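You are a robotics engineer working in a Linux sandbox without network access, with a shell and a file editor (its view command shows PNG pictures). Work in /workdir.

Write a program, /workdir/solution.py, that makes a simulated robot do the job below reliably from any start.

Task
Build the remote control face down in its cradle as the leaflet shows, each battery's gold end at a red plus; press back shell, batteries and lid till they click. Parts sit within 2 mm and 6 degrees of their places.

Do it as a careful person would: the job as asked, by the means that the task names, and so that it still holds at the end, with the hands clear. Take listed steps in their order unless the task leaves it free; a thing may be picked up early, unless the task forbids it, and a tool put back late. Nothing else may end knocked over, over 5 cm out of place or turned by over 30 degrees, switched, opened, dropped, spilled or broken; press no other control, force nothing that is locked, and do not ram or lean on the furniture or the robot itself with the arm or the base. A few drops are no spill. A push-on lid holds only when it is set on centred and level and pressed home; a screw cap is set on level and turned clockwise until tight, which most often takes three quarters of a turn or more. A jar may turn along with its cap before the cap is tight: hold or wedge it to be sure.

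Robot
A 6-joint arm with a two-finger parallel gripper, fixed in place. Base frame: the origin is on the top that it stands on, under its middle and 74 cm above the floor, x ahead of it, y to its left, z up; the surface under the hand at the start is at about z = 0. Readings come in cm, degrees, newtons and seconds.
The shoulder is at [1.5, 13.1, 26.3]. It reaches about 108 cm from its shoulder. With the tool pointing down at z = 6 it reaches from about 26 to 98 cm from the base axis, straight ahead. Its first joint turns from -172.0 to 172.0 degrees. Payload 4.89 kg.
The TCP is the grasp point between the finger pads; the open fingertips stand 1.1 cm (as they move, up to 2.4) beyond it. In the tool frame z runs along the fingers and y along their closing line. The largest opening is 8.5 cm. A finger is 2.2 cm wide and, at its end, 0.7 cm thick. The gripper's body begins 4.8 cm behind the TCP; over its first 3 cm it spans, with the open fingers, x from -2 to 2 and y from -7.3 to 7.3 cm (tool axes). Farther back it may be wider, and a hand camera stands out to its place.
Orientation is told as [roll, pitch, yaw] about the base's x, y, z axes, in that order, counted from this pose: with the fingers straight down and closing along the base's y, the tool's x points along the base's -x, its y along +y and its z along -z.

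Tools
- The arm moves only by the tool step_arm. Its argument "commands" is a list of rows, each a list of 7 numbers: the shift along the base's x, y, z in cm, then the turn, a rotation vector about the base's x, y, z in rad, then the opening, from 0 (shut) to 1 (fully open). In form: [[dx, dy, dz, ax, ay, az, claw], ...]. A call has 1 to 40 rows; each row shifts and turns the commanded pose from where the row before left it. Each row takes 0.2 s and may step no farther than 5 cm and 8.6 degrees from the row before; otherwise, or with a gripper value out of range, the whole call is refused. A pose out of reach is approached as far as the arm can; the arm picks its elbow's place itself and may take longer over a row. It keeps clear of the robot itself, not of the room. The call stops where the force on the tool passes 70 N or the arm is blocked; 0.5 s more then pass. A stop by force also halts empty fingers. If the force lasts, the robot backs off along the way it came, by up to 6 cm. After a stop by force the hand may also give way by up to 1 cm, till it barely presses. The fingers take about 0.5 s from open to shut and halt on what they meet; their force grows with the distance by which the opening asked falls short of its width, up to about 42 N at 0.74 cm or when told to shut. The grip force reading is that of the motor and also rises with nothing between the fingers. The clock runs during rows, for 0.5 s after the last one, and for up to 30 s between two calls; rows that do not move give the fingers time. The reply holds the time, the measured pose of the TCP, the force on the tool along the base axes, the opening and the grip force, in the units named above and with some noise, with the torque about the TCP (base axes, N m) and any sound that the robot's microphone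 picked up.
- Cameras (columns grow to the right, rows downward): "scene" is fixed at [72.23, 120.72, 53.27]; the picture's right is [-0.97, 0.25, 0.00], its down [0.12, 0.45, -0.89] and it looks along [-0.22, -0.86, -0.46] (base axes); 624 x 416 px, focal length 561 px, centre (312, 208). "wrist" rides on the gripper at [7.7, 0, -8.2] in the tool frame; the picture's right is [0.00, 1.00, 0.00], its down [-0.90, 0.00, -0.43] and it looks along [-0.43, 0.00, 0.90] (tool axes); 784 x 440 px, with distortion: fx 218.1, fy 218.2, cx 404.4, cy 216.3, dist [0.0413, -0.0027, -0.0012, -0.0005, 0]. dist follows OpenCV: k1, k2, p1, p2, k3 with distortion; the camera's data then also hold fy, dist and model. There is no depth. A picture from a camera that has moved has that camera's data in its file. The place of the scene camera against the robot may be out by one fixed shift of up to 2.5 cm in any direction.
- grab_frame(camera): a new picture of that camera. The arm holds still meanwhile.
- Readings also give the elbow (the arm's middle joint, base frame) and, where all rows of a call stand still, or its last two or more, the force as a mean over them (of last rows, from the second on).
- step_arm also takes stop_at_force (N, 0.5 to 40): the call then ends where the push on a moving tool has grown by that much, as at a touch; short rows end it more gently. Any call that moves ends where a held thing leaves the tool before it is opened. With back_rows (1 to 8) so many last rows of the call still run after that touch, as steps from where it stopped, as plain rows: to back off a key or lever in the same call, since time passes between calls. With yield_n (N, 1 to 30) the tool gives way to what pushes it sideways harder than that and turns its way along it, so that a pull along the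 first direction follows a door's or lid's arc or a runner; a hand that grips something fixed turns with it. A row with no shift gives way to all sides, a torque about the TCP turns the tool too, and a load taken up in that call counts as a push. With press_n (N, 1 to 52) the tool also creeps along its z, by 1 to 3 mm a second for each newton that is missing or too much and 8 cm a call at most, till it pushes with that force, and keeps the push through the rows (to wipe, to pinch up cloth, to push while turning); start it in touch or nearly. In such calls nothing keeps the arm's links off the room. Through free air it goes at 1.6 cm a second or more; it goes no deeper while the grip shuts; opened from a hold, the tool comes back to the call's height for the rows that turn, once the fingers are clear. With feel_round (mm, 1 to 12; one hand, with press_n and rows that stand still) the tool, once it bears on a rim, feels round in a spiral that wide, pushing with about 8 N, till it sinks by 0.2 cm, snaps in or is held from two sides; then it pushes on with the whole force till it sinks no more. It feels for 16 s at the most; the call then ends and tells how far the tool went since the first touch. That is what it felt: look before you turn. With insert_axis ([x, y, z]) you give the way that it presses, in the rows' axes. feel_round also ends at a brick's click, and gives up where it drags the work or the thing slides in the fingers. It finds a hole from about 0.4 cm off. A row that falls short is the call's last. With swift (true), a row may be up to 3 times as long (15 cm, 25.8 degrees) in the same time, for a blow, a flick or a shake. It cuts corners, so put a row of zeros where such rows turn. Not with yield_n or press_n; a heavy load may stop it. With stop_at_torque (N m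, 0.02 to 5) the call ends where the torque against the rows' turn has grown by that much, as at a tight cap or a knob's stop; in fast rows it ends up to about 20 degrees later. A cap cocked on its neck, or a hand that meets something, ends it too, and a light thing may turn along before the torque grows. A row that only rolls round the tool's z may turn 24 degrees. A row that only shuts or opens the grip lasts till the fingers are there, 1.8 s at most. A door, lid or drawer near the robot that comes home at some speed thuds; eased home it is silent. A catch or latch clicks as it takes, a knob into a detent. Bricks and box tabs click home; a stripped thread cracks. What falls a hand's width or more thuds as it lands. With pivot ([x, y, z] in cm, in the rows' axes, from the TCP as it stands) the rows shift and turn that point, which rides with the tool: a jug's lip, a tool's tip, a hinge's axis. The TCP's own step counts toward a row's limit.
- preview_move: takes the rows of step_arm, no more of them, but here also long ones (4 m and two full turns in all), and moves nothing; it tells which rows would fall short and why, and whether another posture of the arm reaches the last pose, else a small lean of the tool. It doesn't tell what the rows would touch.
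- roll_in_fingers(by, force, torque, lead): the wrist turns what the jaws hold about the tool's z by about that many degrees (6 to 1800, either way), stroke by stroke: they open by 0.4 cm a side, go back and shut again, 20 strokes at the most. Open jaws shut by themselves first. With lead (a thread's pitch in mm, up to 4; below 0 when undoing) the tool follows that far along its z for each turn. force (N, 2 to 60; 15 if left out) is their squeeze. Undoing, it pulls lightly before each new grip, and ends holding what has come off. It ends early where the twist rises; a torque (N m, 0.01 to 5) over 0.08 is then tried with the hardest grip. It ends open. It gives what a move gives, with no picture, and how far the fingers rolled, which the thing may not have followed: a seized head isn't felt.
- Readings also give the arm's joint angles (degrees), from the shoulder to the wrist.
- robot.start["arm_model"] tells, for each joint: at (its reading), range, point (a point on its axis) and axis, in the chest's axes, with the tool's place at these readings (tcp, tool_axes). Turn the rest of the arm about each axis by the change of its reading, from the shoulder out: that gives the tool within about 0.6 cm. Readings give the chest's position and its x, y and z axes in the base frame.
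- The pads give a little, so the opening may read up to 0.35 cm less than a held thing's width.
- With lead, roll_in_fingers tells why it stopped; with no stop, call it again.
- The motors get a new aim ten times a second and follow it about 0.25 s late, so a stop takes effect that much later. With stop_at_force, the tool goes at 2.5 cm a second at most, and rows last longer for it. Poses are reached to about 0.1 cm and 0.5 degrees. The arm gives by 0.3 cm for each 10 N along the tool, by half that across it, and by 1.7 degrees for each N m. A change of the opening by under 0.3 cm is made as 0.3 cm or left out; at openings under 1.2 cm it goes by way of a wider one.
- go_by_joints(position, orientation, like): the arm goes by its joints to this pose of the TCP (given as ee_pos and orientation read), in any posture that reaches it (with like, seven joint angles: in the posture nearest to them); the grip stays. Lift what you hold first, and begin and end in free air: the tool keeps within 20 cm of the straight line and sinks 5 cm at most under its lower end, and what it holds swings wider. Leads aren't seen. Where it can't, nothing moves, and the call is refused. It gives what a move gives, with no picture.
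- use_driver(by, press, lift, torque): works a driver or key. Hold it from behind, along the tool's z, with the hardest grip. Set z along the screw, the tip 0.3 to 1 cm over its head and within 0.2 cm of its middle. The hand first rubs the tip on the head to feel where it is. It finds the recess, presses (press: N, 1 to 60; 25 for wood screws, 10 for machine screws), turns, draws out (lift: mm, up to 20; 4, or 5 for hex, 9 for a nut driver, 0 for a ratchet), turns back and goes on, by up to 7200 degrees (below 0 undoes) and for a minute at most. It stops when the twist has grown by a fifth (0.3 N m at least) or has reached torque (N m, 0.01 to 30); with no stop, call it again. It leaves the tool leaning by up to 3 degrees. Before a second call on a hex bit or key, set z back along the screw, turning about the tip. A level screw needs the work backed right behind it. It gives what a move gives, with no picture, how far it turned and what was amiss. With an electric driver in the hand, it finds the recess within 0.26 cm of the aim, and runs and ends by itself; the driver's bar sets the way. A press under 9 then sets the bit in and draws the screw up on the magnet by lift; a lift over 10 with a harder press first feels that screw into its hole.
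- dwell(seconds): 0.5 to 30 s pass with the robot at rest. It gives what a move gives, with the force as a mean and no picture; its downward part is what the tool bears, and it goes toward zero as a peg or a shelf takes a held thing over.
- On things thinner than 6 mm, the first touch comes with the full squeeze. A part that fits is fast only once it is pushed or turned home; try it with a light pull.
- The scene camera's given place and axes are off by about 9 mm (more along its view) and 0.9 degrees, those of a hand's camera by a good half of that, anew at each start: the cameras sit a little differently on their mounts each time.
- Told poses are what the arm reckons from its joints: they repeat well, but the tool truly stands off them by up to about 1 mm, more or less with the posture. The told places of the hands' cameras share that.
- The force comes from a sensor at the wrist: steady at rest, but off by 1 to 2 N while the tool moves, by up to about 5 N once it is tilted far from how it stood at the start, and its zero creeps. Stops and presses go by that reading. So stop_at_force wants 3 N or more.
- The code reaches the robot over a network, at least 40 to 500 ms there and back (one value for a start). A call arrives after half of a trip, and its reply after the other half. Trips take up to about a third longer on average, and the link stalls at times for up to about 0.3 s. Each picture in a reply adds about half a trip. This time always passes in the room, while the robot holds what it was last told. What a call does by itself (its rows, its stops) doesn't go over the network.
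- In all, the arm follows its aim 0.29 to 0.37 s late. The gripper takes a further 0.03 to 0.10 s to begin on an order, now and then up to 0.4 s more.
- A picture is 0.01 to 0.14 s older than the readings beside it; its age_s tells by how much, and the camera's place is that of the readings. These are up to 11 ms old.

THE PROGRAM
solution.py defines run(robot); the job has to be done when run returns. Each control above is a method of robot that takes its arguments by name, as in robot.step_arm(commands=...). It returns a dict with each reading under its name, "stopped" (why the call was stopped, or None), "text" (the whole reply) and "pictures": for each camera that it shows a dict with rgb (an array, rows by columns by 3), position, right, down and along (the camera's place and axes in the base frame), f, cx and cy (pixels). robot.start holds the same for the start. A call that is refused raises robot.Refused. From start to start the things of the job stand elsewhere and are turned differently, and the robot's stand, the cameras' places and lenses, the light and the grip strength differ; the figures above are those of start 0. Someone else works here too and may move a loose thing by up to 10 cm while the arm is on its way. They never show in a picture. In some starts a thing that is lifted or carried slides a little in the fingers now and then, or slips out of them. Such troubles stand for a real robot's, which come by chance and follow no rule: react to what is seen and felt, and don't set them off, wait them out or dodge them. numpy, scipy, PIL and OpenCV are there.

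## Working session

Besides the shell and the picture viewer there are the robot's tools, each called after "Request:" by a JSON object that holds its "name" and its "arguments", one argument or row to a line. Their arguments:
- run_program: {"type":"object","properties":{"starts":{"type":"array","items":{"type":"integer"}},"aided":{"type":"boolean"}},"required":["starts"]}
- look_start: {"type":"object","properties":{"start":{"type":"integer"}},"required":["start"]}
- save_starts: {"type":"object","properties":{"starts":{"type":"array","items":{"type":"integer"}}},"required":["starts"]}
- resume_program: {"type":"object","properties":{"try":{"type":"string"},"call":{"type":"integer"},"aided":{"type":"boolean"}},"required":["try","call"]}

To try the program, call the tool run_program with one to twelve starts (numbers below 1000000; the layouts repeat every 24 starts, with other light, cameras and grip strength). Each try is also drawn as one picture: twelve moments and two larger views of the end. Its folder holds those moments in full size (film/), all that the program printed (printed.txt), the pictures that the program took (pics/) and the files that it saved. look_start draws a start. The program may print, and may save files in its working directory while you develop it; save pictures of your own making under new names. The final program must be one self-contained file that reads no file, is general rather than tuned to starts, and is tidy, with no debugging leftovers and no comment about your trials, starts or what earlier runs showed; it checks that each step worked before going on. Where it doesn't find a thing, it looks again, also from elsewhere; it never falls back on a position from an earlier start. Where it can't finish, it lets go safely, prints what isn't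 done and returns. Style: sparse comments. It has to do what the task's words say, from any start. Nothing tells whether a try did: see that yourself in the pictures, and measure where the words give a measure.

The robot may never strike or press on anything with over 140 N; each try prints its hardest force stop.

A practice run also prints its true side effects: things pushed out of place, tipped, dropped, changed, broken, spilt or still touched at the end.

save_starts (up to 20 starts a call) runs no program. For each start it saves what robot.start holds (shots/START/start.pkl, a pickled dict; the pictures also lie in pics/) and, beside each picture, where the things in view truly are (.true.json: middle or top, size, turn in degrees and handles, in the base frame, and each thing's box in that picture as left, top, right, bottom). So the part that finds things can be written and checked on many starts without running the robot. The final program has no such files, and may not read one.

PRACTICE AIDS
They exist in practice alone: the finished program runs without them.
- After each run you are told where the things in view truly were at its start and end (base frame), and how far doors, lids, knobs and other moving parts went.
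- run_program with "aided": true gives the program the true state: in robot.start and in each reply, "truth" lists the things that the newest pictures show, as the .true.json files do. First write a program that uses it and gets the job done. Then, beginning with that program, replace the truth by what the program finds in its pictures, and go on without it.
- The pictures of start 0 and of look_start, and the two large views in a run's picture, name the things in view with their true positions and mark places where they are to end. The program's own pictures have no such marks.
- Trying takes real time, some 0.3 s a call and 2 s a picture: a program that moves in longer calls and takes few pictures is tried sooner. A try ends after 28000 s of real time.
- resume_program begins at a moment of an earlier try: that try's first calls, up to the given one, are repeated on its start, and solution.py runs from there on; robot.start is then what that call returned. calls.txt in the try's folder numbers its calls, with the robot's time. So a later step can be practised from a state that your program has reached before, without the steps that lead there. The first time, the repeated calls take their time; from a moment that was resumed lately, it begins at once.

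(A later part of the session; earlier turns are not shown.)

Request:
{"name": "run_program", "arguments": {
  "starts": [220,247,207,21,129,3,10,144],
  "aided": true
}}

```text
start 220: the program ran to its end; ended at 54 s after 27 calls; force stops 0; side effects: none; picture: runs/101_start220/film.png
truly, at the start (base frame, cm): front shell middle [47.6, 42.9, 1.1], turned 127.0 degrees; display frame middle [78.8, 31.5, 1.7], turned -138.0 degrees; display middle [73.5, 36.8, 1.7], turned -133.0 degrees; key mat middle [43.7, 35.2, 0.4], turned -121.0 degrees; temperature rocker middle [67.1, 24.2, 1.2], turned 33.0 degrees; power key middle [68.3, 43.7, 0.8], turned -105.0 degrees; infrared window middle [35.8, 17.0, 0.6], turned -83.0 degrees; circuit board middle [53.5, 9.0, 2.1], turned -138.0 degrees; back shell middle [86.9, 46.8, 0.8], turned -89.0 degrees; black battery middle [38.6, 23.2, 0.5], turned 82.0 degrees; black battery middle [31.1, 25.8, 0.5], turned 171.0 degrees; battery lid middle [48.1, -0.1, 1.7], turned -136.0 degrees; parts board middle [47.7, 7.6, 0.8], turned -136.0 degrees; clogged filter middle [32.8, -5.2, 0.8], turned -45.0 degrees; black thumb nut middle [22.9, -13.0, 5.0], turned -135.0 degrees; parts board middle [71.2, 31.7, 0.8], turned -135.0 degrees
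truly, at the end (base frame, cm): front shell middle [47.6, 42.9, 1.1], turned 127.0 degrees; display frame middle [78.8, 31.5, 1.7], turned -138.0 degrees; display middle [73.5, 36.8, 1.7], turned -133.0 degrees; key mat middle [43.7, 35.2, 0.4], turned -121.0 degrees; temperature rocker middle [67.1, 24.2, 1.2], turned 33.0 degrees; power key middle [68.3, 43.7, 0.8], turned -105.0 degrees; infrared window middle [35.8, 17.0, 0.6], turned -83.0 degrees; circuit board middle [53.5, 9.0, 2.1], turned -138.0 degrees; back shell middle [86.9, 46.8, 0.8], turned -89.0 degrees; black battery middle [38.6, 23.2, 0.5], turned 82.0 degrees; black battery middle [31.1, 25.8, 0.5], turned 171.0 degrees; battery lid middle [48.1, -0.1, 1.7], turned -136.0 degrees; parts board middle [47.7, 7.6, 0.8], turned -136.0 degrees; clogged filter middle [32.8, -5.2, 0.8], turned -45.0 degrees; black thumb nut middle [22.9, -13.0, 5.0], turned -135.0 degrees; grille middle [15.8, -20.1, 3.9], turned -135.0 degrees

start 247: the program ran to its end; ended at 48 s after 27 calls; force stops 0; side effects: none; picture: runs/101_start247/film.png
truly, at the start (base frame, cm): front shell middle [57.3, 24.2, 2.2], turned 127.0 degrees; display frame middle [71.7, 31.5, 1.7], turned -138.0 degrees; display middle [66.4, 36.8, 1.7], turned -133.0 degrees; key mat middle [30.4, 23.7, 0.4], turned -46.0 degrees; temperature rocker middle [43.6, 36.5, 0.4], turned -42.0 degrees; power key middle [45.3, 44.0, 0.4], turned -99.0 degrees; infrared window middle [46.8, -0.9, 0.6], turned 45.0 degrees; circuit board middle [46.1, 9.5, 2.1], turned -137.0 degrees; back shell middle [84.2, 43.9, 0.8], turned -55.0 degrees; black battery middle [36.3, 12.1, 1.3], turned -61.0 degrees; black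 battery middle [37.6, -8.9, 0.5], turned -38.0 degrees; battery lid middle [40.9, 0.3, 1.7], turned -135.0 degrees; parts board middle [64.1, 31.7, 0.8], turned -135.0 degrees; parts board middle [40.4, 8.0, 0.8], turned -135.0 degrees
truly, at the end (base frame, cm): front shell middle [57.3, 24.2, 2.2], turned 127.0 degrees; display frame middle [71.7, 31.5, 1.7], turned -138.0 degrees; display middle [66.4, 36.8, 1.7], turned -133.0 degrees; key mat middle [30.4, 23.7, 0.4], turned -46.0 degrees; temperature rocker middle [43.6, 36.5, 0.4], turned -42.0 degrees; power key middle [45.3, 44.0, 0.4], turned -99.0 degrees; infrared window middle [46.8, -0.9, 0.6], turned 45.0 degrees; circuit board middle [46.1, 9.5, 2.1], turned -137.0 degrees; back shell middle [84.2, 43.9, 0.8], turned -55.0 degrees; black battery middle [36.3, 12.1, 1.3], turned -61.0 degrees; black battery middle [37.6, -8.9, 0.5], turned -38.0 degrees; battery lid middle [40.9, 0.3, 1.7], turned -135.0 degrees; parts board middle [40.4, 8.0, 0.8], turned -135.0 degrees; clogged filter middle [25.7, -5.2, 0.8], turned -45.0 degrees; black thumb nut middle [15.8, -13.0, 5.0], turned -135.0 degrees; grille middle [8.8, -20.1, 3.9], turned -135.0 degrees

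start 207: the program ran to its end; ended at 58 s after 27 calls; force stops 0; side effects: none; picture: runs/101_start207/film.png
truly, at the start (base frame, cm): front shell middle [74.0, 46.8, 1.4], turned -103.0 degrees; display frame middle [82.6, 34.7, 1.7], turned -137.0 degrees; display middle [77.2, 39.9, 1.7], turned -132.0 degrees; key mat middle [43.1, 35.6, 0.4], turned -32.0 degrees; temperature rocker middle [68.1, 30.3, 1.2], turned 145.0 degrees; power key middle [52.5, 33.7, 0.4], turned -9.0 degrees; infrared window middle [44.0, -0.5, 0.6], turned -84.0 degrees; circuit board middle [57.2, 11.2, 2.1], turned -141.0 degrees; back shell middle [77.0, 60.8, 0.8], turned 3.0 degrees; black battery middle [46.2, 9.8, 1.3], turned -145.0 degrees; black battery middle [32.6, 10.1, 0.5], turned 0.0 degrees; battery lid middle [51.4, 2.4, 1.7], turned -139.0 degrees; parts board middle [51.4, 10.1, 0.8], turned -139.0 degrees; clogged filter middle [36.3, -1.7, 0.8], turned -45.0 degrees; remote control leaflet middle [85.3, 3.8, 13.3], turned -127.0 degrees; black thumb nut middle [26.4, -9.5, 5.0], turned -135.0 degrees
truly, at the end (base frame, cm): front shell middle [74.0, 46.8, 1.4], turned -103.0 degrees; display frame middle [82.6, 34.7, 1.7], turned -137.0 degrees; display middle [77.2, 39.9, 1.7], turned -132.0 degrees; key mat middle [43.1, 35.6, 0.4], turned -32.0 degrees; temperature rocker middle [68.1, 30.3, 1.2], turned 145.0 degrees; power key middle [52.5, 33.7, 0.4], turned -9.0 degrees; infrared window middle [44.0, -0.5, 0.6], turned -84.0 degrees; circuit board middle [57.2, 11.2, 2.1], turned -141.0 degrees; back shell middle [77.0, 60.8, 0.8], turned 3.0 degrees; black battery middle [46.2, 9.8, 1.3], turned -145.0 degrees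; black battery middle [32.6, 10.1, 0.5], turned 0.0 degrees; battery lid middle [51.4, 2.4, 1.7], turned -139.0 degrees; parts board middle [51.4, 10.1, 0.8], turned -139.0 degrees; clogged filter middle [36.3, -1.7, 0.8], turned -45.0 degrees; black thumb nut middle [26.4, -9.5, 5.0], turned -135.0 degrees; grille middle [19.4, -16.5, 3.9], turned -135.0 degrees

start 21: the program ran to its end; ended at 48 s after 27 calls; force stops 0; side effects: none; picture: runs/101_start21/film.png
truly, at the start (base frame, cm): front shell middle [99.2, -13.5, 1.5], turned 113.0 degrees; display frame middle [78.0, -33.4, 1.7], turned 177.0 degrees; display middle [78.0, -25.9, 1.7], turned -178.0 degrees; key mat middle [67.9, -9.7, 0.4], turned -149.0 degrees; temperature rocker middle [88.7, -43.6, 0.4], turned 139.0 degrees; power key middle [61.3, -39.7, 0.4], turned 20.0 degrees; infrared window middle [25.0, -20.8, 0.6], turned 124.0 degrees; circuit board middle [44.8, -25.3, 2.1], turned 179.0 degrees; back shell middle [89.5, -13.5, 0.8], turned 2.0 degrees; black battery middle [35.3, -17.5, 1.3], turned -120.0 degrees; black battery middle [28.9, -25.7, 1.0], turned 107.0 degrees; battery lid middle [34.7, -28.2, 1.7], turned -179.0 degrees; remote control leaflet middle [46.3, -53.2, 13.3], turned -178.0 degrees; clogged filter middle [19.5, -26.9, 0.8], turned -90.0 degrees; parts board middle [39.6, -22.3, 0.8], turned -179.0 degrees; filter cassette leaflet middle [-3.0, -56.3, 13.3], turned 180.0 degrees
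truly, at the end (base frame, cm): front shell middle [99.2, -13.5, 1.5], turned 113.0 degrees; display frame middle [78.0, -33.4, 1.7], turned 177.0 degrees; display middle [78.0, -25.9, 1.7], turned -178.0 degrees; key mat middle [67.9, -9.7, 0.4], turned -149.0 degrees; temperature rocker middle [88.7, -43.6, 0.4], turned 139.0 degrees; power key middle [61.3, -39.7, 0.4], turned 20.0 degrees; infrared window middle [25.0, -20.8, 0.6], turned 124.0 degrees; circuit board middle [44.8, -25.3, 2.1], turned 179.0 degrees; back shell middle [89.5, -13.5, 0.8], turned 2.0 degrees; black battery middle [35.3, -17.5, 1.3], turned -120.0 degrees; black battery middle [28.9, -25.7, 1.0], turned 107.0 degrees; battery lid middle [34.7, -28.2, 1.7], turned -179.0 degrees; parts board middle [39.6, -22.3, 0.8], turned -179.0 degrees; clogged filter middle [19.5, -26.9, 0.8], turned -90.0 degrees; black thumb nut middle [7.0, -25.4, 5.0], turned -180.0 degrees; grille middle [-3.0, -25.4, 3.9], turned 180.0 degrees

start 129: the program ran to its end; ended at 52 s after 27 calls; force stops 0; side effects: none; picture: runs/101_start129/film.png
truly, at the start (base frame, cm): front shell middle [52.2, 42.3, 1.5], turned -116.0 degrees; display frame middle [72.2, 36.6, 1.7], turned -143.0 degrees; display middle [67.4, 42.3, 1.7], turned -138.0 degrees; key mat middle [36.3, 30.9, 0.4], turned -28.0 degrees; temperature rocker middle [64.5, 5.3, 0.4], turned 159.0 degrees; power key middle [52.9, 37.4, 1.2], turned 89.0 degrees; infrared window middle [34.3, 1.9, 0.6], turned 111.0 degrees; circuit board middle [53.2, 9.5, 2.1], turned -137.0 degrees; back shell middle [82.2, 50.7, 0.8], turned 44.0 degrees; black battery middle [57.2, -1.3, 0.5], turned 103.0 degrees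; black battery middle [41.6, -5.7, 0.5], turned -115.0 degrees; battery lid middle [48.0, 0.3, 1.7], turned -135.0 degrees
truly, at the end (base frame, cm): front shell middle [52.2, 42.3, 1.5], turned -116.0 degrees; display frame middle [72.2, 36.6, 1.7], turned -143.0 degrees; display middle [67.4, 42.3, 1.7], turned -138.0 degrees; key mat middle [36.3, 30.9, 0.4], turned -28.0 degrees; temperature rocker middle [64.5, 5.3, 0.4], turned 159.0 degrees; power key middle [52.9, 37.4, 1.2], turned 89.0 degrees; infrared window middle [34.3, 1.9, 0.6], turned 111.0 degrees; circuit board middle [53.2, 9.5, 2.1], turned -137.0 degrees; back shell middle [82.2, 50.7, 0.8], turned 44.0 degrees; black battery middle [57.2, -1.3, 0.5], turned 103.0 degrees; black battery middle [41.6, -5.7, 0.5], turned -115.0 degrees; battery lid middle [48.0, 0.3, 1.7], turned -135.0 degrees; parts board middle [47.4, 8.0, 0.8], turned -135.0 degrees; clogged filter middle [32.8, -5.2, 0.8], turned -45.0 degrees; black thumb nut middle [22.9, -13.0, 5.0], turned -135.0 degrees; grille middle [15.8, -20.1, 3.9], turned -135.0 degrees

start 3: the program ran to its end; ended at 58 s after 27 calls; force stops 0; side effects: none; picture: runs/101_start3/film.png
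truly, at the start (base frame, cm): front shell middle [83.5, 38.6, 2.0], turned -136.0 degrees; display frame middle [79.5, 33.0, 1.7], turned -136.0 degrees; display middle [73.9, 38.1, 1.7], turned -131.0 degrees; key mat middle [51.2, 37.8, 0.4], turned -136.0 degrees; temperature rocker middle [59.3, 46.6, 0.4], turned 153.0 degrees; power key middle [78.7, 21.4, 0.4], turned 42.0 degrees; infrared window middle [44.1, 27.6, 0.6], turned 62.0 degrees; circuit board middle [52.3, 5.9, 2.1], turned -132.0 degrees; back shell middle [89.9, 44.3, 0.8], turned -44.0 degrees; black battery middle [31.0, 17.3, 0.5], turned 98.0 degrees; black battery middle [38.4, 0.9, 1.4], turned -118.0 degrees; battery lid middle [47.9, -3.7, 1.7], turned -130.0 degrees; parts board middle [46.7, 3.8, 0.8], turned -130.0 degrees; parts board middle [71.9, 32.9, 0.8], turned -133.0 degrees; clogged filter middle [32.8, -5.2, 0.8], turned -45.0 degrees
truly, at the end (base frame, cm): front shell middle [83.5, 38.6, 2.0], turned -136.0 degrees; display frame middle [79.5, 33.0, 1.7], turned -136.0 degrees; display middle [73.9, 38.1, 1.7], turned -131.0 degrees; key mat middle [51.2, 37.8, 0.4], turned -136.0 degrees; temperature rocker middle [59.3, 46.6, 0.4], turned 153.0 degrees; power key middle [78.7, 21.4, 0.4], turned 42.0 degrees; infrared window middle [44.1, 27.6, 0.6], turned 62.0 degrees; circuit board middle [52.3, 5.9, 2.1], turned -132.0 degrees; back shell middle [89.9, 44.3, 0.8], turned -44.0 degrees; black battery middle [31.0, 17.3, 0.5], turned 98.0 degrees; black battery middle [38.4, 0.9, 1.4], turned -118.0 degrees; battery lid middle [47.9, -3.7, 1.7], turned -130.0 degrees; parts board middle [46.7, 3.8, 0.8], turned -130.0 degrees; clogged filter middle [32.8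, -5.2, 0.8], turned -45.0 degrees; black thumb nut middle [22.9, -13.0, 5.0], turned -135.0 degrees; grille middle [15.8, -20.1, 3.9], turned -135.0 degrees

start 10: the program ran to its end; ended at 53 s after 27 calls; force stops 0; side effects: none; picture: runs/101_start10/film.png
truly, at the start (base frame, cm): front shell middle [71.3, 51.1, 2.2], turned 154.0 degrees; display frame middle [70.7, 31.8, 1.7], turned -147.0 degrees; display middle [66.4, 37.9, 1.7], turned -142.0 degrees; key mat middle [36.1, 15.1, 1.2], turned -17.0 degrees; temperature rocker middle [62.4, 14.1, 0.4], turned -49.0 degrees; power key middle [62.3, 31.7, 1.2], turned -57.0 degrees; infrared window middle [30.6, 22.2, 0.6], turned -174.0 degrees; circuit board middle [46.1, 9.5, 2.1], turned -137.0 degrees; back shell middle [75.4, 48.5, 0.8], turned -115.0 degrees; black battery middle [37.7, 6.7, 1.5], turned -135.0 degrees; black battery middle [54.8, -11.3, 0.5], turned 85.0 degrees; battery lid middle [40.9, 0.4, 1.7], turned -135.0 degrees; parts board middle [40.4, 8.0, 0.8], turned -135.0 degrees
truly, at the end (base frame, cm): front shell middle [71.3, 51.1, 2.2], turned 154.0 degrees; display frame middle [70.7, 31.8, 1.7], turned -147.0 degrees; display middle [66.4, 37.9, 1.7], turned -142.0 degrees; key mat middle [36.1, 15.1, 1.2], turned -17.0 degrees; temperature rocker middle [62.4, 14.1, 0.4], turned -49.0 degrees; power key middle [62.3, 31.7, 1.2], turned -57.0 degrees; infrared window middle [30.6, 22.2, 0.6], turned -174.0 degrees; circuit board middle [46.1, 9.5, 2.1], turned -137.0 degrees; back shell middle [75.4, 48.5, 0.8], turned -115.0 degrees; black battery middle [37.7, 6.7, 1.5], turned -135.0 degrees; black battery middle [54.8, -11.3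, 0.5], turned 85.0 degrees; battery lid middle [40.9, 0.4, 1.7], turned -135.0 degrees; parts board middle [40.4, 8.0, 0.8], turned -135.0 degrees; clogged filter middle [25.7, -5.2, 0.8], turned -45.0 degrees; black thumb nut middle [15.8, -13.0, 5.0], turned -135.0 degrees; grille middle [8.8, -20.1, 3.9], turned -135.0 degrees

start 144: the program ran to its end; ended at 48 s after 27 calls; force stops 0; side effects: none; picture: runs/101_start144/film.png
truly, at the start (base frame, cm): front shell middle [54.9, 52.3, 0.6], turned 115.0 degrees; display frame middle [75.5, 41.1, 1.7], turned -138.0 degrees; display middle [70.2, 46.4, 1.7], turned -133.0 degrees; key mat middle [49.6, -0.7, 0.4], turned -86.0 degrees; temperature rocker middle [45.6, 42.7, 0.4], turned -23.0 degrees; power key middle [86.7, 50.7, 0.4], turned 141.0 degrees; infrared window middle [29.1, 20.0, 0.6], turned 19.0 degrees; circuit board middle [50.6, 15.6, 2.1], turned -144.0 degrees; back shell middle [74.5, 57.9, 0.8], turned -119.0 degrees; black battery middle [40.7, 15.6, 1.5], turned 28.0 degrees; black battery middle [34.6, 29.8, 0.5], turned 65.0 degrees; battery lid middle [44.3, 7.2, 1.7], turned -142.0 degrees; remote control leaflet middle [76.6, 12.1, 13.3], turned -129.0 degrees; parts board middle [44.7, 14.8, 0.8], turned -142.0 degrees; clogged filter middle [29.3, 5.4, 0.8], turned -45.0 degrees; parts board middle [68.0, 41.3, 0.8], turned -135.0 degrees
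truly, at the end (base frame, cm): front shell middle [54.9, 52.3, 0.6], turned 115.0 degrees; display frame middle [75.5, 41.1, 1.7], turned -138.0 degrees; display middle [70.2, 46.4, 1.7], turned -133.0 degrees; key mat middle [49.6, -0.7, 0.4], turned -86.0 degrees; temperature rocker middle [45.6, 42.7, 0.4], turned -23.0 degrees; power key middle [86.7, 50.7, 0.4], turned 141.0 degrees; infrared window middle [29.1, 20.0, 0.6], turned 19.0 degrees; circuit board middle [50.6, 15.6, 2.1], turned -144.0 degrees; back shell middle [74.5, 57.9, 0.8], turned -119.0 degrees; black battery middle [40.7, 15.6, 1.5], turned 28.0 degrees; black battery middle [34.6, 29.8, 0.5], turned 65.0 degrees; battery lid middle [44.3, 7.2, 1.7], turned -142.0 degrees; parts board middle [44.7, 14.8, 0.8], turned -142.0 degrees; clogged filter middle [29.3, 5.4, 0.8], turned -45.0 degrees; black thumb nut middle [19.4, -2.4, 5.0], turned -135.0 degrees; grille middle [12.3, -9.5, 3.9], turned -135.0 degrees
```

```bash
cd /workdir && for r in runs/100_*; do echo $r; cat $r/log.txt; done
```

```text
runs/100_*cat: 'runs/100_*/log.txt': No such file or directory
```

```bash
cd /workdir && for r in runs/101_*; do echo ${r#*start} $(cat $r/log.txt | cut -c1-100); done
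```

```text
10 mount [-.06 -.06 -.01] [.00 .00 .00] mount [-.01 .00 .00] [.03 -.02 .00] mount [-.01 .00 -.01] [.04 -.02 .03] fix [-.49 .55 .34] [.06 -.03 .00] (52.27 19.90 -.05 y-135.0 t0.0) (40.34 8.00 -.22 y-135.0 t0.0) (63
129 mount [.00 .00 .15] [.00 .00 .00] mount [-.06 .01 .12] [-.04 .03 .01] mount [-.07 .00 .12] [-.04 .03 .00] fix [.17 -.21 -1.31] [-.05 .02 .00] (59.28 19.94 -.07 y-134.6 t0.0) (47.44 8.01 -.21 y-134.7 t0.0) (
144 mount [.06 .01 .01] [.00 .00 .00] mount [.00 -.01 .01] [-.04 .01 .01] mount [-.01 -.01 .01] [-.02 -.01 .01] fix [-.45 .02 .45] [-.04 .00 .01] (55.77 30.47 .00 y-135.1 t0.0) (44.66 14.79 -.14 y-142.5 t0.0) (67
207 mount [-.29 .02 .57] [.00 .00 .00] mount [-.28 -.01 .56] [.03 .03 .00] mount [-.28 -.01 .56] [.05 .05 -.01] fix [-.26 .01 -1.77] [.05 .06 -.02] (62.95 23.45 -.09 y-135.0 t0.0) (51.40 10.12 -.27 y-139.1 t0.0)
21 mount [-.03 .04 .05] [.00 .00 .00] mount [.03 .00 .02] [.04 .03 -.04] mount [.03 .00 .02] [.04 .06 -.02] fix [-.05 .69 1.00] [.04 .05 -.02] (56.05 -27.88 -.05 y-179.8 t0.0) (39.54 -22.37 -.22 y-178.8 t0.0)
220 mount [.64 .01 .30] [.00 .00 .00] mount [.61 -.01 .29] [.00 .03 .02] mount [.61 .00 .29] [.03 .05 .00] fix [.60 1.41 -.70] [.03 .05 .00] (59.34 19.92 .00 y-135.1 t0.0) (47.70 7.61 -.17 y-136.3 t0.0) (71.
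247 mount [-.06 -.03 .16] [.00 .00 .00] mount [-.07 .00 .12] [-.03 -.05 -.01] mount [-.07 .01 .12] [-.01 -.04 -.02] fix [.27 .42 -1.31] [-.01 -.04 -.02] (52.22 19.81 -.07 y-135.1 t0.0) (40.30 7.92 -.20 y-135.0 t0.0)
3 mount [-.10 .00 .00] [.00 .00 .00] mount [-.01 .00 -.01] [.03 -.01 .00] mount [-.02 .00 -.01] [.05 -.02 -.01] fix [-.41 -.07 .90] [.07 -.02 .00] (59.35 19.86 -.07 y-134.9 t0.0) (46.70 3.76 -.18 y-129.5 t0.0) (7
```

```bash
cd /workdir && dev/R; rm -rf runs/09[0-7]*/pics runs/101*
```

```text
(no output)
```

Request:
{"name": "run_program", "arguments": {
  "starts": [220,247,232,233,234,235,236,237,238,239,240,241],
  "aided": true
}}

```text
start 220: the program ran to its end; ended at 1072 s after 608 calls; force stops 0; side effects: none; picture: runs/102_start220/film.png
truly, at the start (base frame, cm): front shell middle [47.6, 42.9, 1.1], turned 127.0 degrees; display frame middle [78.8, 31.5, 1.7], turned -138.0 degrees; display middle [73.5, 36.8, 1.7], turned -133.0 degrees; key mat middle [43.7, 35.2, 0.4], turned -121.0 degrees; temperature rocker middle [67.1, 24.2, 1.2], turned 33.0 degrees; power key middle [68.3, 43.7, 0.8], turned -105.0 degrees; infrared window middle [35.8, 17.0, 0.6], turned -83.0 degrees; circuit board middle [53.5, 9.0, 2.1], turned -138.0 degrees; back shell middle [86.9, 46.8, 0.8], turned -89.0 degrees; black battery middle [38.6, 23.2, 0.5], turned 82.0 degrees; black battery middle [31.1, 25.8, 0.5], turned 171.0 degrees; battery lid middle [48.1, -0.1, 1.7], turned -136.0 degrees; parts board middle [47.7, 7.6, 0.8], turned -136.0 degrees; clogged filter middle [32.8, -5.2, 0.8], turned -45.0 degrees; black thumb nut middle [22.9, -13.0, 5.0], turned -135.0 degrees; parts board middle [71.2, 31.7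, 0.8], turned -135.0 degrees
truly, at the end (base frame, cm): front shell middle [59.3, 19.8, 2.2], turned -135.0 degrees; back shell middle [59.3, 19.8, 3.0], turned -135.0 degrees; battery lid middle [56.1, 23.0, 3.7], turned -135.0 degrees; parts board middle [71.2, 31.7, 0.8], turned -135.0 degrees; parts board middle [47.7, 7.6, 0.8], turned -136.0 degrees; remote control leaflet middle [84.4, 6.7, 13.3], turned -120.0 degrees; clogged filter middle [32.8, -5.2, 0.8], turned -45.0 degrees
The remote control is built.

start 247: the program ran to its end; ended at 1054 s after 667 calls; force stops 0; side effects: none; picture: runs/102_start247/film.png
truly, at the start (base frame, cm): front shell middle [57.3, 24.2, 2.2], turned 127.0 degrees; display frame middle [71.7, 31.5, 1.7], turned -138.0 degrees; display middle [66.4, 36.8, 1.7], turned -133.0 degrees; key mat middle [30.4, 23.7, 0.4], turned -46.0 degrees; temperature rocker middle [43.6, 36.5, 0.4], turned -42.0 degrees; power key middle [45.3, 44.0, 0.4], turned -99.0 degrees; infrared window middle [46.8, -0.9, 0.6], turned 45.0 degrees; circuit board middle [46.1, 9.5, 2.1], turned -137.0 degrees; back shell middle [84.2, 43.9, 0.8], turned -55.0 degrees; black battery middle [36.3, 12.1, 1.3], turned -61.0 degrees; black battery middle [37.6, -8.9, 0.5], turned -38.0 degrees; battery lid middle [40.9, 0.3, 1.7], turned -135.0 degrees; parts board middle [64.1, 31.7, 0.8], turned -135.0 degrees; parts board middle [40.4, 8.0, 0.8], turned -135.0 degrees
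truly, at the end (base frame, cm): front shell middle [52.3, 19.8, 2.2], turned -135.0 degrees; back shell middle [52.3, 19.8, 3.0], turned -135.0 degrees; battery lid middle [49.1, 23.0, 3.7], turned -135.0 degrees; parts board middle [40.4, 8.0, 0.8], turned -135.0 degrees; parts board middle [64.1, 31.7, 0.8], turned -135.0 degrees; remote control leaflet middle [63.7, -3.6, 13.3], turned -140.0 degrees; clogged filter middle [25.7, -5.2, 0.8], turned -45.0 degrees
The remote control is built.

start 232: the program ran to its end; ended at 1107 s after 637 calls; force stops 0; side effects: none; picture: runs/102_start232/film.png
truly, at the start (base frame, cm): front shell middle [43.2, 14.5, 1.4], turned 135.0 degrees; display frame middle [82.9, 33.6, 1.7], turned -134.0 degrees; display middle [77.3, 38.6, 1.7], turned -129.0 degrees; key mat middle [38.6, 21.2, 0.4], turned 100.0 degrees; temperature rocker middle [93.5, 34.9, 0.4], turned 71.0 degrees; power key middle [71.6, 57.4, 0.4], turned -157.0 degrees; infrared window middle [45.4, -3.4, 0.6], turned -24.0 degrees; circuit board middle [57.5, 13.1, 2.1], turned -140.0 degrees; back shell middle [87.7, 51.2, 0.8], turned -67.0 degrees; black battery middle [48.7, 9.3, 1.3], turned -11.0 degrees; black battery middle [31.1, 25.4, 0.5], turned -160.0 degrees; battery lid middle [51.9, 4.2, 1.7], turned -138.0 degrees; parts board middle [51.7, 11.8, 0.8], turned -138.0 degrees; clogged filter middle [36.3, -1.7, 0.8], turned -45.0 degrees; black thumb nut middle [26.4, -9.5, 5.0], turned -135.0 degrees
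truly, at the end (base frame, cm): front shell middle [62.8, 23.4, 2.2], turned -135.0 degrees; back shell middle [62.8, 23.4, 3.0], turned -135.0 degrees; battery lid middle [59.7, 26.6, 3.7], turned -135.0 degrees; parts board middle [51.7, 11.8, 0.8], turned -138.0 degrees; parts board middle [75.4, 33.4, 0.8], turned -131.0 degrees; remote control leaflet middle [87.9, 6.9, 13.3], turned -136.0 degrees; clogged filter middle [36.3, -1.7, 0.8], turned -45.0 degrees
The remote control is built.

start 233: the program ran to its end; ended at 921 s after 575 calls; force stops 0; side effects: none; picture: runs/102_start233/film.png
truly, at the start (base frame, cm): front shell middle [80.9, 57.8, 0.6], turned 114.0 degrees; display frame middle [78.9, 38.3, 1.7], turned -134.0 degrees; display middle [73.3, 43.3, 1.7], turned -129.0 degrees; key mat middle [43.0, 36.3, 0.4], turned 17.0 degrees; temperature rocker middle [57.0, 46.0, 0.4], turned 68.0 degrees; power key middle [72.9, 34.3, 1.2], turned 137.0 degrees; infrared window middle [69.4, 21.1, 0.6], turned 98.0 degrees; circuit board middle [51.5, 13.3, 2.1], turned -128.0 degrees; back shell middle [85.8, 47.3, 0.8], turned -119.0 degrees; black battery middle [41.8, 26.5, 0.5], turned 157.0 degrees; black battery middle [34.4, 33.1, 0.5], turned -101.0 degrees; battery lid middle [47.7, 3.5, 1.7], turned -126.0 degrees; parts board middle [46.0, 10.9, 0.8], turned -126.0 degrees; clogged filter middle [32.8, 1.8, 0.8], turned -45.0 degrees; black thumb nut middle [22.9, -5.9, 5.0], turned -135.0 degrees; remote control leaflet middle [75.2, 7.7, 13.3], turned -135.0 degrees
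truly, at the end (base frame, cm): front shell middle [59.3, 27.0, 2.2], turned -135.0 degrees; back shell middle [59.3, 27.0, 3.0], turned -135.0 degrees; battery lid middle [56.2, 30.2, 3.7], turned -135.0 degrees; parts board middle [71.4, 38.0, 0.8], turned -131.0 degrees; parts board middle [46.0, 10.9, 0.8], turned -126.0 degrees; remote control leaflet middle [75.2, 7.7, 13.3], turned -135.0 degrees; clogged filter middle [32.8, 1.8, 0.8], turned -45.0 degrees
The remote control is built.

start 234: the program ran to its end; ended at 1110 s after 639 calls; force stops 1, the hardest at 70 N; side effects: none; picture: runs/102_start234/film.png
truly, at the start (base frame, cm): front shell middle [56.4, 29.9, 1.6], turned 84.0 degrees; display frame middle [71.7, 24.5, 1.7], turned -138.0 degrees; display middle [66.4, 29.8, 1.7], turned -133.0 degrees; key mat middle [40.4, 25.2, 0.4], turned -17.0 degrees; temperature rocker middle [59.2, 39.6, 0.4], turned -6.0 degrees; power key middle [72.0, 44.6, 0.4], turned -175.0 degrees; infrared window middle [27.1, 19.2, 0.4], turned -103.0 degrees; circuit board middle [38.0, 9.4, 2.1], turned -122.0 degrees; back shell middle [84.1, 37.3, 0.8], turned -79.0 degrees; black battery middle [38.1, 3.1, 1.3], turned -96.0 degrees; black battery middle [38.1, -14.5, 0.5], turned -176.0 degrees; battery lid middle [35.4, -0.8, 1.7], turned -120.0 degrees; parts board middle [64.1, 24.7, 0.8], turned -135.0 degrees; remote control leaflet middle [68.5, -11.9, 13.3], turned -142.0 degrees; parts board middle [32.8, 6.4, 0.8], turned -120.0 degrees
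truly, at the end (base frame, cm): front shell middle [52.3, 12.8, 2.2], turned -135.0 degrees; back shell middle [52.3, 12.8, 3.0], turned -135.0 degrees; battery lid middle [49.2, 16.0, 3.7], turned -136.0 degrees; parts board middle [64.1, 24.7, 0.8], turned -135.0 degrees; parts board middle [32.8, 6.4, 0.8], turned -120.0 degrees; remote control leaflet middle [68.5, -11.9, 13.3], turned -142.0 degrees; clogged filter middle [25.7, -12.3, 0.8], turned -45.0 degrees
The remote control is built.

start 235: the program ran to its end; ended at 1258 s after 668 calls; force stops 0; side effects: none; picture: runs/102_start235/film.png
truly, at the start (base frame, cm): front shell middle [73.0, 42.6, 0.6], turned 128.0 degrees; display frame middle [70.6, 25.4, 1.7], turned -136.0 degrees; display middle [65.1, 30.5, 1.7], turned -131.0 degrees; key mat middle [42.9, 34.5, 0.4], turned 141.0 degrees; temperature rocker middle [49.3, 24.4, 0.7], turned -136.0 degrees; power key middle [60.7, 24.6, 1.2], turned 125.0 degrees; infrared window middle [38.4, 20.2, 0.6], turned -101.0 degrees; circuit board middle [46.1, 2.4, 2.1], turned -137.0 degrees; back shell middle [83.2, 27.9, 0.8], turned -139.0 degrees; black battery middle [30.5, -7.4, 0.5], turned -138.0 degrees; black battery middle [27.3, 15.0, 0.5], turned -173.0 degrees; battery lid middle [40.9, -6.7, 1.7], turned -135.0 degrees; parts board middle [63.0, 25.3, 0.8], turned -133.0 degrees; parts board middle [40.4, 0.9, 0.8], turned -135.0 degrees
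truly, at the end (base frame, cm): front shell middle [52.3, 12.8, 2.2], turned -135.0 degrees; back shell middle [52.3, 12.8, 3.0], turned -135.0 degrees; battery lid middle [49.1, 16.0, 3.7], turned -135.0 degrees; parts board middle [63.1, 25.3, 0.8], turned -133.0 degrees; parts board middle [40.4, 0.9, 0.8], turned -135.0 degrees; remote control leaflet middle [64.7, -14.7, 13.3], turned -126.0 degrees; clogged filter middle [25.7, -12.3, 0.8], turned -45.0 degrees
The remote control is built.

start 236: the program ran to its end; ended at 1141 s after 689 calls; force stops 0; side effects: none; picture: runs/102_start236/film.png
truly, at the start (base frame, cm): front shell middle [85.1, 51.4, 1.8], turned 141.0 degrees; display frame middle [72.4, 36.9, 1.7], turned -137.0 degrees; display middle [67.0, 42.0, 1.7], turned -132.0 degrees; key mat middle [25.4, 20.6, 0.4], turned -146.0 degrees; temperature rocker middle [31.8, 28.5, 0.4], turned -42.0 degrees; power key middle [45.7, 42.9, 0.4], turned -43.0 degrees; infrared window middle [49.5, 7.1, 0.6], turned 86.0 degrees; circuit board middle [46.1, 16.6, 2.1], turned -137.0 degrees; back shell middle [81.9, 45.7, 0.8], turned -144.0 degrees; black battery middle [34.0, 27.4, 0.5], turned 134.0 degrees; black battery middle [29.7, 11.5, 1.1], turned 171.0 degrees; battery lid middle [40.9, 7.4, 1.7], turned -135.0 degrees; remote control leaflet middle [65.2, 5.0, 13.3], turned -135.0 degrees; parts board middle [40.4, 15.1, 0.8], turned -135.0 degrees; clogged filter middle [25.7, 1.8, 0.8], turned -45.0 degrees; black thumb nut middle [15.8, -5.9, 5.0], turned -135.0 degrees
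truly, at the end (base frame, cm): front shell middle [52.2, 27.0, 2.2], turned -135.0 degrees; back shell middle [52.2, 27.0, 3.0], turned -135.0 degrees; battery lid middle [49.1, 30.1, 3.7], turned -134.0 degrees; parts board middle [64.9, 36.9, 0.8], turned -134.0 degrees; parts board middle [40.4, 15.1, 0.8], turned -135.0 degrees; remote control leaflet middle [65.2, 5.0, 13.3], turned -135.0 degrees; clogged filter middle [25.7, 1.8, 0.8], turned -45.0 degrees
The remote control is built.

start 237: the program ran to its end; ended at 955 s after 611 calls; force stops 0; side effects: none; picture: runs/102_start237/film.png
truly, at the start (base frame, cm): front shell middle [99.2, -13.5, 1.5], turned 113.0 degrees; display frame middle [78.0, -33.4, 1.7], turned 177.0 degrees; display middle [78.0, -25.9, 1.7], turned -178.0 degrees; key mat middle [67.9, -9.7, 0.4], turned -149.0 degrees; temperature rocker middle [88.7, -43.6, 0.4], turned 139.0 degrees; power key middle [61.3, -39.7, 0.4], turned 20.0 degrees; infrared window middle [25.0, -20.8, 0.6], turned 124.0 degrees; circuit board middle [44.8, -25.3, 2.1], turned 179.0 degrees; back shell middle [89.5, -13.5, 0.8], turned 2.0 degrees; black battery middle [35.3, -17.5, 1.3], turned -120.0 degrees; black battery middle [28.9, -25.7, 1.0], turned 107.0 degrees; battery lid middle [34.7, -28.2, 1.7], turned -179.0 degrees; parts board middle [39.6, -22.3, 0.8], turned -179.0 degrees; remote control leaflet middle [46.3, -53.2, 13.3], turned -178.0 degrees; clogged filter middle [19.5, -26.9, 0.8], turned -90.0 degrees; parts board middle [72.8, -27.9, 0.8], turned -180.0 degrees
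truly, at the end (base frame, cm): front shell middle [56.0, -27.9, 2.2], turned -180.0 degrees; back shell middle [56.0, -27.9, 3.0], turned -180.0 degrees; battery lid middle [56.0, -23.4, 3.7], turned -180.0 degrees; parts board middle [39.6, -22.3, 0.8], turned -179.0 degrees; parts board middle [72.8, -27.9, 0.8], turned -180.0 degrees; remote control leaflet middle [46.3, -53.2, 13.3], turned -178.0 degrees; clogged filter middle [19.5, -26.9, 0.8], turned -90.0 degrees
The remote control is built.

start 238: the program ran to its end; ended at 1107 s after 597 calls; force stops 0; side effects: none; picture: runs/102_start238/film.png
truly, at the start (base frame, cm): front shell middle [88.6, 45.2, 2.2], turned 41.0 degrees; display frame middle [79.1, 26.6, 1.7], turned -132.0 degrees; display middle [73.2, 31.3, 1.7], turned -127.0 degrees; key mat middle [45.9, 33.5, 0.4], turned -3.0 degrees; temperature rocker middle [61.6, 53.4, 0.4], turned 71.0 degrees; power key middle [61.1, 6.6, 0.4], turned -46.0 degrees; infrared window middle [41.8, -7.1, 1.4], turned -67.0 degrees; circuit board middle [52.7, 2.0, 2.1], turned -137.0 degrees; back shell middle [90.9, 37.9, 0.8], turned -1.0 degrees; black battery middle [44.3, -0.9, 1.5], turned -135.0 degrees; black battery middle [25.9, 13.2, 0.5], turned 61.0 degrees; battery lid middle [47.6, -7.2, 1.7], turned -135.0 degrees
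truly, at the end (base frame, cm): front shell middle [55.8, 16.3, 2.2], turned -135.0 degrees; back shell middle [55.8, 16.3, 3.0], turned -135.0 degrees; battery lid middle [52.7, 19.5, 3.7], turned -135.0 degrees; parts board middle [47.0, 0.5, 0.8], turned -135.0 degrees; parts board middle [71.5, 26.0, 0.8], turned -129.0 degrees; remote control leaflet middle [75.6, -1.9, 13.3], turned -134.0 degrees; clogged filter middle [29.3, -8.8, 0.8], turned -45.0 degrees
The remote control is built.

start 239: the program ran to its end; ended at 3206 s after 1708 calls; force stops 0; side effects: none; picture: runs/102_start239/film.png
truly, at the start (base frame, cm): front shell middle [44.5, 28.9, 0.6], turned 99.0 degrees; display frame middle [79.0, 33.3, 1.7], turned -147.0 degrees; display middle [74.6, 39.4, 1.7], turned -142.0 degrees; key mat middle [42.6, 20.3, 0.8], turned -160.0 degrees; temperature rocker middle [85.5, 28.4, 0.4], turned -65.0 degrees; power key middle [66.6, 35.0, 1.2], turned -52.0 degrees; infrared window middle [43.6, -8.6, 0.6], turned -55.0 degrees; circuit board middle [53.5, 10.1, 2.1], turned -138.0 degrees; back shell middle [88.2, 47.0, 0.8], turned -3.0 degrees; black battery middle [34.1, 15.5, 0.5], turned -102.0 degrees; black battery middle [44.0, 5.8, 1.3], turned -38.0 degrees; battery lid middle [48.2, 1.0, 1.7], turned -136.0 degrees
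truly, at the end (base frame, cm): front shell middle [59.3, 19.9, 2.2], turned -135.0 degrees; back shell middle [59.6, 19.5, 3.0], turned -135.0 degrees; battery lid middle [56.3, 22.9, 3.8], turned -135.0 degrees; parts board middle [47.7, 8.6, 0.8], turned -136.0 degrees; parts board middle [71.5, 34.7, 0.8], turned -144.0 degrees; remote control leaflet middle [82.5, 3.6, 13.3], turned -143.0 degrees; clogged filter middle [32.8, -5.2, 0.8], turned -45.0 degrees
The remote control is built.

start 240: the program ran to its end; ended at 1007 s after 570 calls; force stops 0; side effects: none; picture: runs/102_start240/film.png
truly, at the start (base frame, cm): front shell middle [54.9, 52.3, 0.6], turned 115.0 degrees; display frame middle [75.5, 41.1, 1.7], turned -138.0 degrees; display middle [70.2, 46.4, 1.7], turned -133.0 degrees; key mat middle [49.6, -0.7, 0.4], turned -86.0 degrees; temperature rocker middle [45.6, 42.7, 0.4], turned -23.0 degrees; power key middle [86.7, 50.7, 0.4], turned 141.0 degrees; infrared window middle [29.1, 20.0, 0.6], turned 19.0 degrees; circuit board middle [50.6, 15.6, 2.1], turned -144.0 degrees; back shell middle [74.5, 57.9, 0.8], turned -119.0 degrees; black battery middle [40.7, 15.6, 1.5], turned 28.0 degrees; black battery middle [34.6, 29.8, 0.5], turned 65.0 degrees; battery lid middle [44.3, 7.2, 1.7], turned -142.0 degrees
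truly, at the end (base frame, cm): front shell middle [55.8, 30.5, 2.2], turned -135.0 degrees; back shell middle [55.8, 30.5, 3.0], turned -135.0 degrees; battery lid middle [52.7, 33.7, 3.7], turned -135.0 degrees; parts board middle [68.0, 41.3, 0.8], turned -135.0 degrees; parts board middle [44.7, 14.8, 0.8], turned -142.0 degrees; remote control leaflet middle [76.6, 12.1, 13.3], turned -129.0 degrees; clogged filter middle [29.3, 5.4, 0.8], turned -45.0 degrees
The remote control is built.

start 241: the program ran to its end; ended at 1331 s after 647 calls; force stops 0; side effects: none; picture: runs/102_start241/film.png
truly, at the start (base frame, cm): front shell middle [79.0, -22.9, 1.2], turned 162.0 degrees; display frame middle [73.2, -22.5, 1.7], turned 173.0 degrees; display middle [73.8, -15.0, 1.7], turned 178.0 degrees; key mat middle [23.9, -22.4, 0.9], turned 14.0 degrees; temperature rocker middle [49.7, -5.6, 0.4], turned -84.0 degrees; power key middle [54.6, 2.7, 0.4], turned -95.0 degrees; infrared window middle [58.3, -1.3, 0.6], turned -159.0 degrees; circuit board middle [38.8, -17.5, 2.1], turned -170.0 degrees; back shell middle [92.0, -10.8, 0.8], turned 171.0 degrees; black battery middle [30.2, -15.3, 1.5], turned -168.0 degrees; black battery middle [24.5, -32.4, 0.5], turned -178.0 degrees; battery lid middle [29.5, -22.4, 1.7], turned -168.0 degrees; remote control leaflet middle [52.1, -47.7, 13.3], turned 175.0 degrees; parts board middle [33.1, -15.6, 0.8], turned -168.0 degrees; clogged filter middle [14.5, -16.9, 0.8], turned -90.0 degrees; parts board middle [68.4, -16.6, 0.8], turned 176.0 degrees
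truly, at the end (base frame, cm): front shell middle [51.0, -17.9, 2.2], turned -180.0 degrees; back shell middle [51.0, -17.9, 3.0], turned -180.0 degrees; battery lid middle [51.0, -13.4, 3.7], turned 180.0 degrees; parts board middle [68.4, -16.6, 0.8], turned 176.0 degrees; parts board middle [33.1, -15.6, 0.8], turned -168.0 degrees; remote control leaflet middle [52.1, -47.7, 13.3], turned 175.0 degrees; clogged filter middle [14.5, -16.9, 0.8], turned -90.0 degrees
The remote control is built.
```

```bash
cd /workdir; W=400 dev/S; dev/A | cut -c1-250
```

```text
220(L4) [front_shell] T: has slipped out; [power_key] near .80 (71.36 52.58 1.00 y0.0 t180.0); [back_shell] T: has slipped out; stuck .21; [battery_lid] END;
232(L16) [rocker] shift; [back_shell] stuck .24; [first_battery] shift; [battery_lid] END;
233(L17) [infrared_window] shift; [battery_lid] END;
234(L18) [infrared_window] shift; shift; [first_battery] FORCE call 548 stopped in row 3: the force on the tool passed its limit at 70 N (the ; [battery_lid] END;
235(L19) [rocker] shift; [power_key] near .77 (55.55 23.29 1.80 y0.0 t180.0); shift; [first_battery] shift; [second_battery] shift; [battery_lid] END;
236(L20) [key_mat] shift; [infrared_window] stuck .44; [back_shell] coax (-.02 .05 .00 y0.1 t0.0) -.24; [second_battery] shift; T: has slipped out; T: has slipped out; shift; [battery_lid] END;
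237(L21) [rocker] shift; [infrared_window] shift; [battery_lid] END;
238(L22) [front_shell] shift; [back_shell] stuck .27; [second_battery] shift; [battery_lid] END;
239(L23) [key_mat] shift; [back_shell] stuck .39; coax (.02 .73 .00 y-.8 t0.0) -.03; [first_battery] near .49 (38.23 22.16 .60 y-40.5 t0.0); near .24 (44.04 5.85 1.40 y141.5 t0.0); coax (-.07 .15 .00 y0.8 t0.0) -.03; coax (-.03 -.06 .00 y-.2 t0.0) -.03; coax (-.09 -.05 .00 y0.0 t0.0) -.06; shift; coax (-.06 .04 .00 y0.4 t0.0) -.02; coax (-.13 .09 .00 y0.1 t0.0) .00; coax (-.03 .07 .00 y0.1 t0.0) .01; shift
240(L0) [power_key] shift; [battery_lid] END;
241(L1) [rocker] T: has moved; near .52 (57.61 -4.10 1.00 y0.0 t180.0); [key_mat] shift; [back_shell] stuck .28; [first_battery] coax (-.02 .19 .00 y0.1 t0.0) -.19; [battery_lid] END;
247(L7) [front_shell] T: has slipped out; [infrared_window] shift; [back_shell] T: has slipped out; [second_battery] coax (-.22 .14 .00 y1.8 t0.0) -.05; [battery_lid] END;
239 11 ['shell .1 .5 z3.0 y0 t0', 'lid .1 0 z3.8 y0 t2', 'bat .8 .6 z3.1 y-2', 'bat -.6 .3 z3.1 y179']
```

```bash
cd /workdir && dev/L 102_start239 | cut -c1-200 | sed -n '/checkpoint circuit/,$p' | head -48; echo; dev/L 102_start234 | cut -c1-200 | sed -n '/checkpoint first_b/,/checkpoint second/p'; dev/P 102_start239:29,30,31,32,33,34
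```

```text
== checkpoint circuit_board call 378 [-.05 -.02 .02]
inspect circuit board .85 (53.42 10.06 1.56 y-137.6 t0.5) # 23
take circuit board .70 (53.41 10.07 1.56 y-137.5 t0.0) .02 .03
at grip [-.01 .02 .00] None
gripped 1.19 1.18 18.10 [.00 -.10 .80]
hold .40 [.00 .00 .07] [.00 .01 .00] 1.19 18.20 # 24
put (-.01 -.02 .10 y0.0 t0.1) [.20 -.60 1.00]
sighted .74 (-.03 -.02 .00 y-.1 t0.0) # 25
sighted .68 (.04 .03 .00 y-.2 t0.0) # 26
== checkpoint back_shell call 422 [-.05 -.03 .01]
inspect back shell .80 (88.17 47.00 -.01 y-3.5 t0.3) # 27
take back shell .80 (88.17 47.00 .00 y-3.5 t0.1) .01 .05
at grip [-.03 -.01 .03] None
gripped 5.49 5.48 20.10 [-.10 -.70 .60]
hold .60 [.28 .00 -.31] [.00 .01 .01] 5.49 20.60 # 28
!stuck .39
[.30 -.32 -.37] stopped in row 2: it sank and bears agai
put (.01 .62 -.06 y-2.8 t0.3) [-.20 -1.00 .60]
sighted .52 (.01 -.17 .00 y-.9 t0.0) # 29
inspect back shell .68 (59.76 19.32 2.17 y-135.5 t0.3) # 30
touch -.40
!coax (.02 .73 .00 y-.8 t0.0) -.03
sighted .54 (.01 .03 .00 y-.4 t0.0) # 31
touch .04
press 32 -.06 [-8.80 -1.90 30.70]
press 44 -.08 [-12.90 -3.00 43.70]
press 52 -.09 [-16.10 -3.70 54.10]
touch .01
plus [[.00 -.02] [-.01 -.01]]
== checkpoint first_battery call 483 [-.05 -.03 .02]
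inspect first battery -.41 (32.55 16.91 .51 y83.7 t0.0) # 32
!near .49 (38.23 22.16 .60 y-40.5 t0.0)
!near .24 (44.04 5.85 1.40 y141.5 t0.0)
inspect first battery .71 (38.35 22.37 .51 y-44.4 t0.0) # 33
take first battery .75 (38.37 22.38 .50 y-44.4 t0.0) .02 .18
at grip [-.04 -.04 -.03] None
gripped 1.05 1.02 20.30 [-.10 -.40 .60]
hold .26 [.00 .00 2.10] [.03 .05 .00] 1.05 20.20 # 34
put (-.01 -.02 1.28 y0.1 t0.2) [.80 -1.00 2.30]
sighted .54 (-.05 .13 .00 y1.1 t0.0) # 35
touch .94
touch .96
inspect first battery .65 (55.74 22.45 3.56 y-133.9 t15.6) # 36
touch .16
!coax (-.07 .15 .00 y0.8 t0.0) -.03
sighted .55 (-.01 -.04 .00 y0.3 t0.0) # 37
touch .84
touch .87

== checkpoint first_battery call 507 [.05 .00 .02]
inspect first battery .73 (38.12 -14.53 .51 y-175.8 t0.0) # 33
take first battery .78 (38.11 -14.56 .51 y-176.3 t0.0) .03 .33
at grip [-.03 -.03 -.02] None
gripped 1.05 1.02 20.30 [-.30 -.20 .40]
hold .28 [.00 .00 .79] [.06 .00 .00] 1.05 20.50 # 34
put (.02 .05 1.26 y-.1 t0.4) [-.30 -.20 .00]
sighted .62 (-.03 .26 .00 y-1.0 t0.0) # 35
touch .44
!FORCE call 548 stopped in row 3: the force on the tool passed its limit at 70 N (the 
heard snap
press 20 .07 [-.90 -.40 1.10]
touch .06
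== checkpoint second_battery call 553 [.05 .00 .04]
```

```bash
cd /workdir && dev/P 102_start239:27,28,29,30,31,35; cat runs/102_start239/texts.txt | sed -n 440,480p | cut -c1-330 | grep -v "grab_frame"
```

```text
440 step_arm  ["joints allow a turn about the tool's z of"]
441 step_arm  ["joints allow a turn about the tool's z of"]
442 step_arm stopped in row 6: the force on the tool changed by as much as was asked; the commanded pose now lies on the row's line, as far along as the tool got ["joints allow a turn about the tool's z of", 'stopped in row 6']
443 step_arm the tool went since the first touch: [0.3, -0.32, -0.37] | stopped in row 2: it sank and bears again, or is held from two sides; the commanded pose is now the measured one ["joints allow a turn about the tool's z of", 'the tool went since the first touch', 'stopped in row 2']
444 step_arm  ["joints allow a turn about the tool's z of"]
445 step_arm  ["joints allow a turn about the tool's z of"]
446 step_arm  ["joints allow a turn about the tool's z of"]
447 step_arm  ["joints allow a turn about the tool's z of"]
448 step_arm  ["joints allow a turn about the tool's z of"]
450 step_arm  ["joints allow a turn about the tool's z of"]
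452 step_arm  ["joints allow a turn about the tool's z of"]
454 step_arm  ["joints allow a turn about the tool's z of"]
456 step_arm  ["joints allow a turn about the tool's z of"]
458 step_arm  ["joints allow a turn about the tool's z of"]
460 step_arm  ["joints allow a turn about the tool's z of"]
461 step_arm  ["joints allow a turn about the tool's z of"]
462 step_arm stopped in row 13: the force on the tool changed by as much as was asked; the commanded pose now lies on the row's line, as far along as the tool got ["joints allow a turn about the tool's z of", 'stopped in row 13']
463 step_arm  ["joints allow a turn about the tool's z of"]
464 step_arm  ["joints allow a turn about the tool's z of"]
465 step_arm  ["joints allow a turn about the tool's z of"]
467 step_arm  ["joints allow a turn about the tool's z of"]
469 step_arm  ["joints allow a turn about the tool's z of"]
471 step_arm  ["joints allow a turn about the tool's z of"]
472 step_arm  ["joints allow a turn about the tool's z of"]
473 step_arm stopped in row 10: the force on the tool changed by as much as was asked; the commanded pose now lies on the row's line, as far along as the tool got ["joints allow a turn about the tool's z of", 'stopped in row 10']
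474 step_arm  ["joints allow a turn about the tool's z of"]
475 step_arm  ["joints allow a turn about the tool's z of"]
476 step_arm  ["joints allow a turn about the tool's z of"]
477 step_arm  ["joints allow a turn about the tool's z of"]
478 step_arm  ["joints allow a turn about the tool's z of"]
479 step_arm  ["joints allow a turn about the tool's z of"]
480 step_arm stopped in row 11: the force on the tool changed by as much as was asked; the commanded pose now lies on the row's line, as far along as the tool got ["joints allow a turn about the tool's z of", 'stopped in row 11']
```

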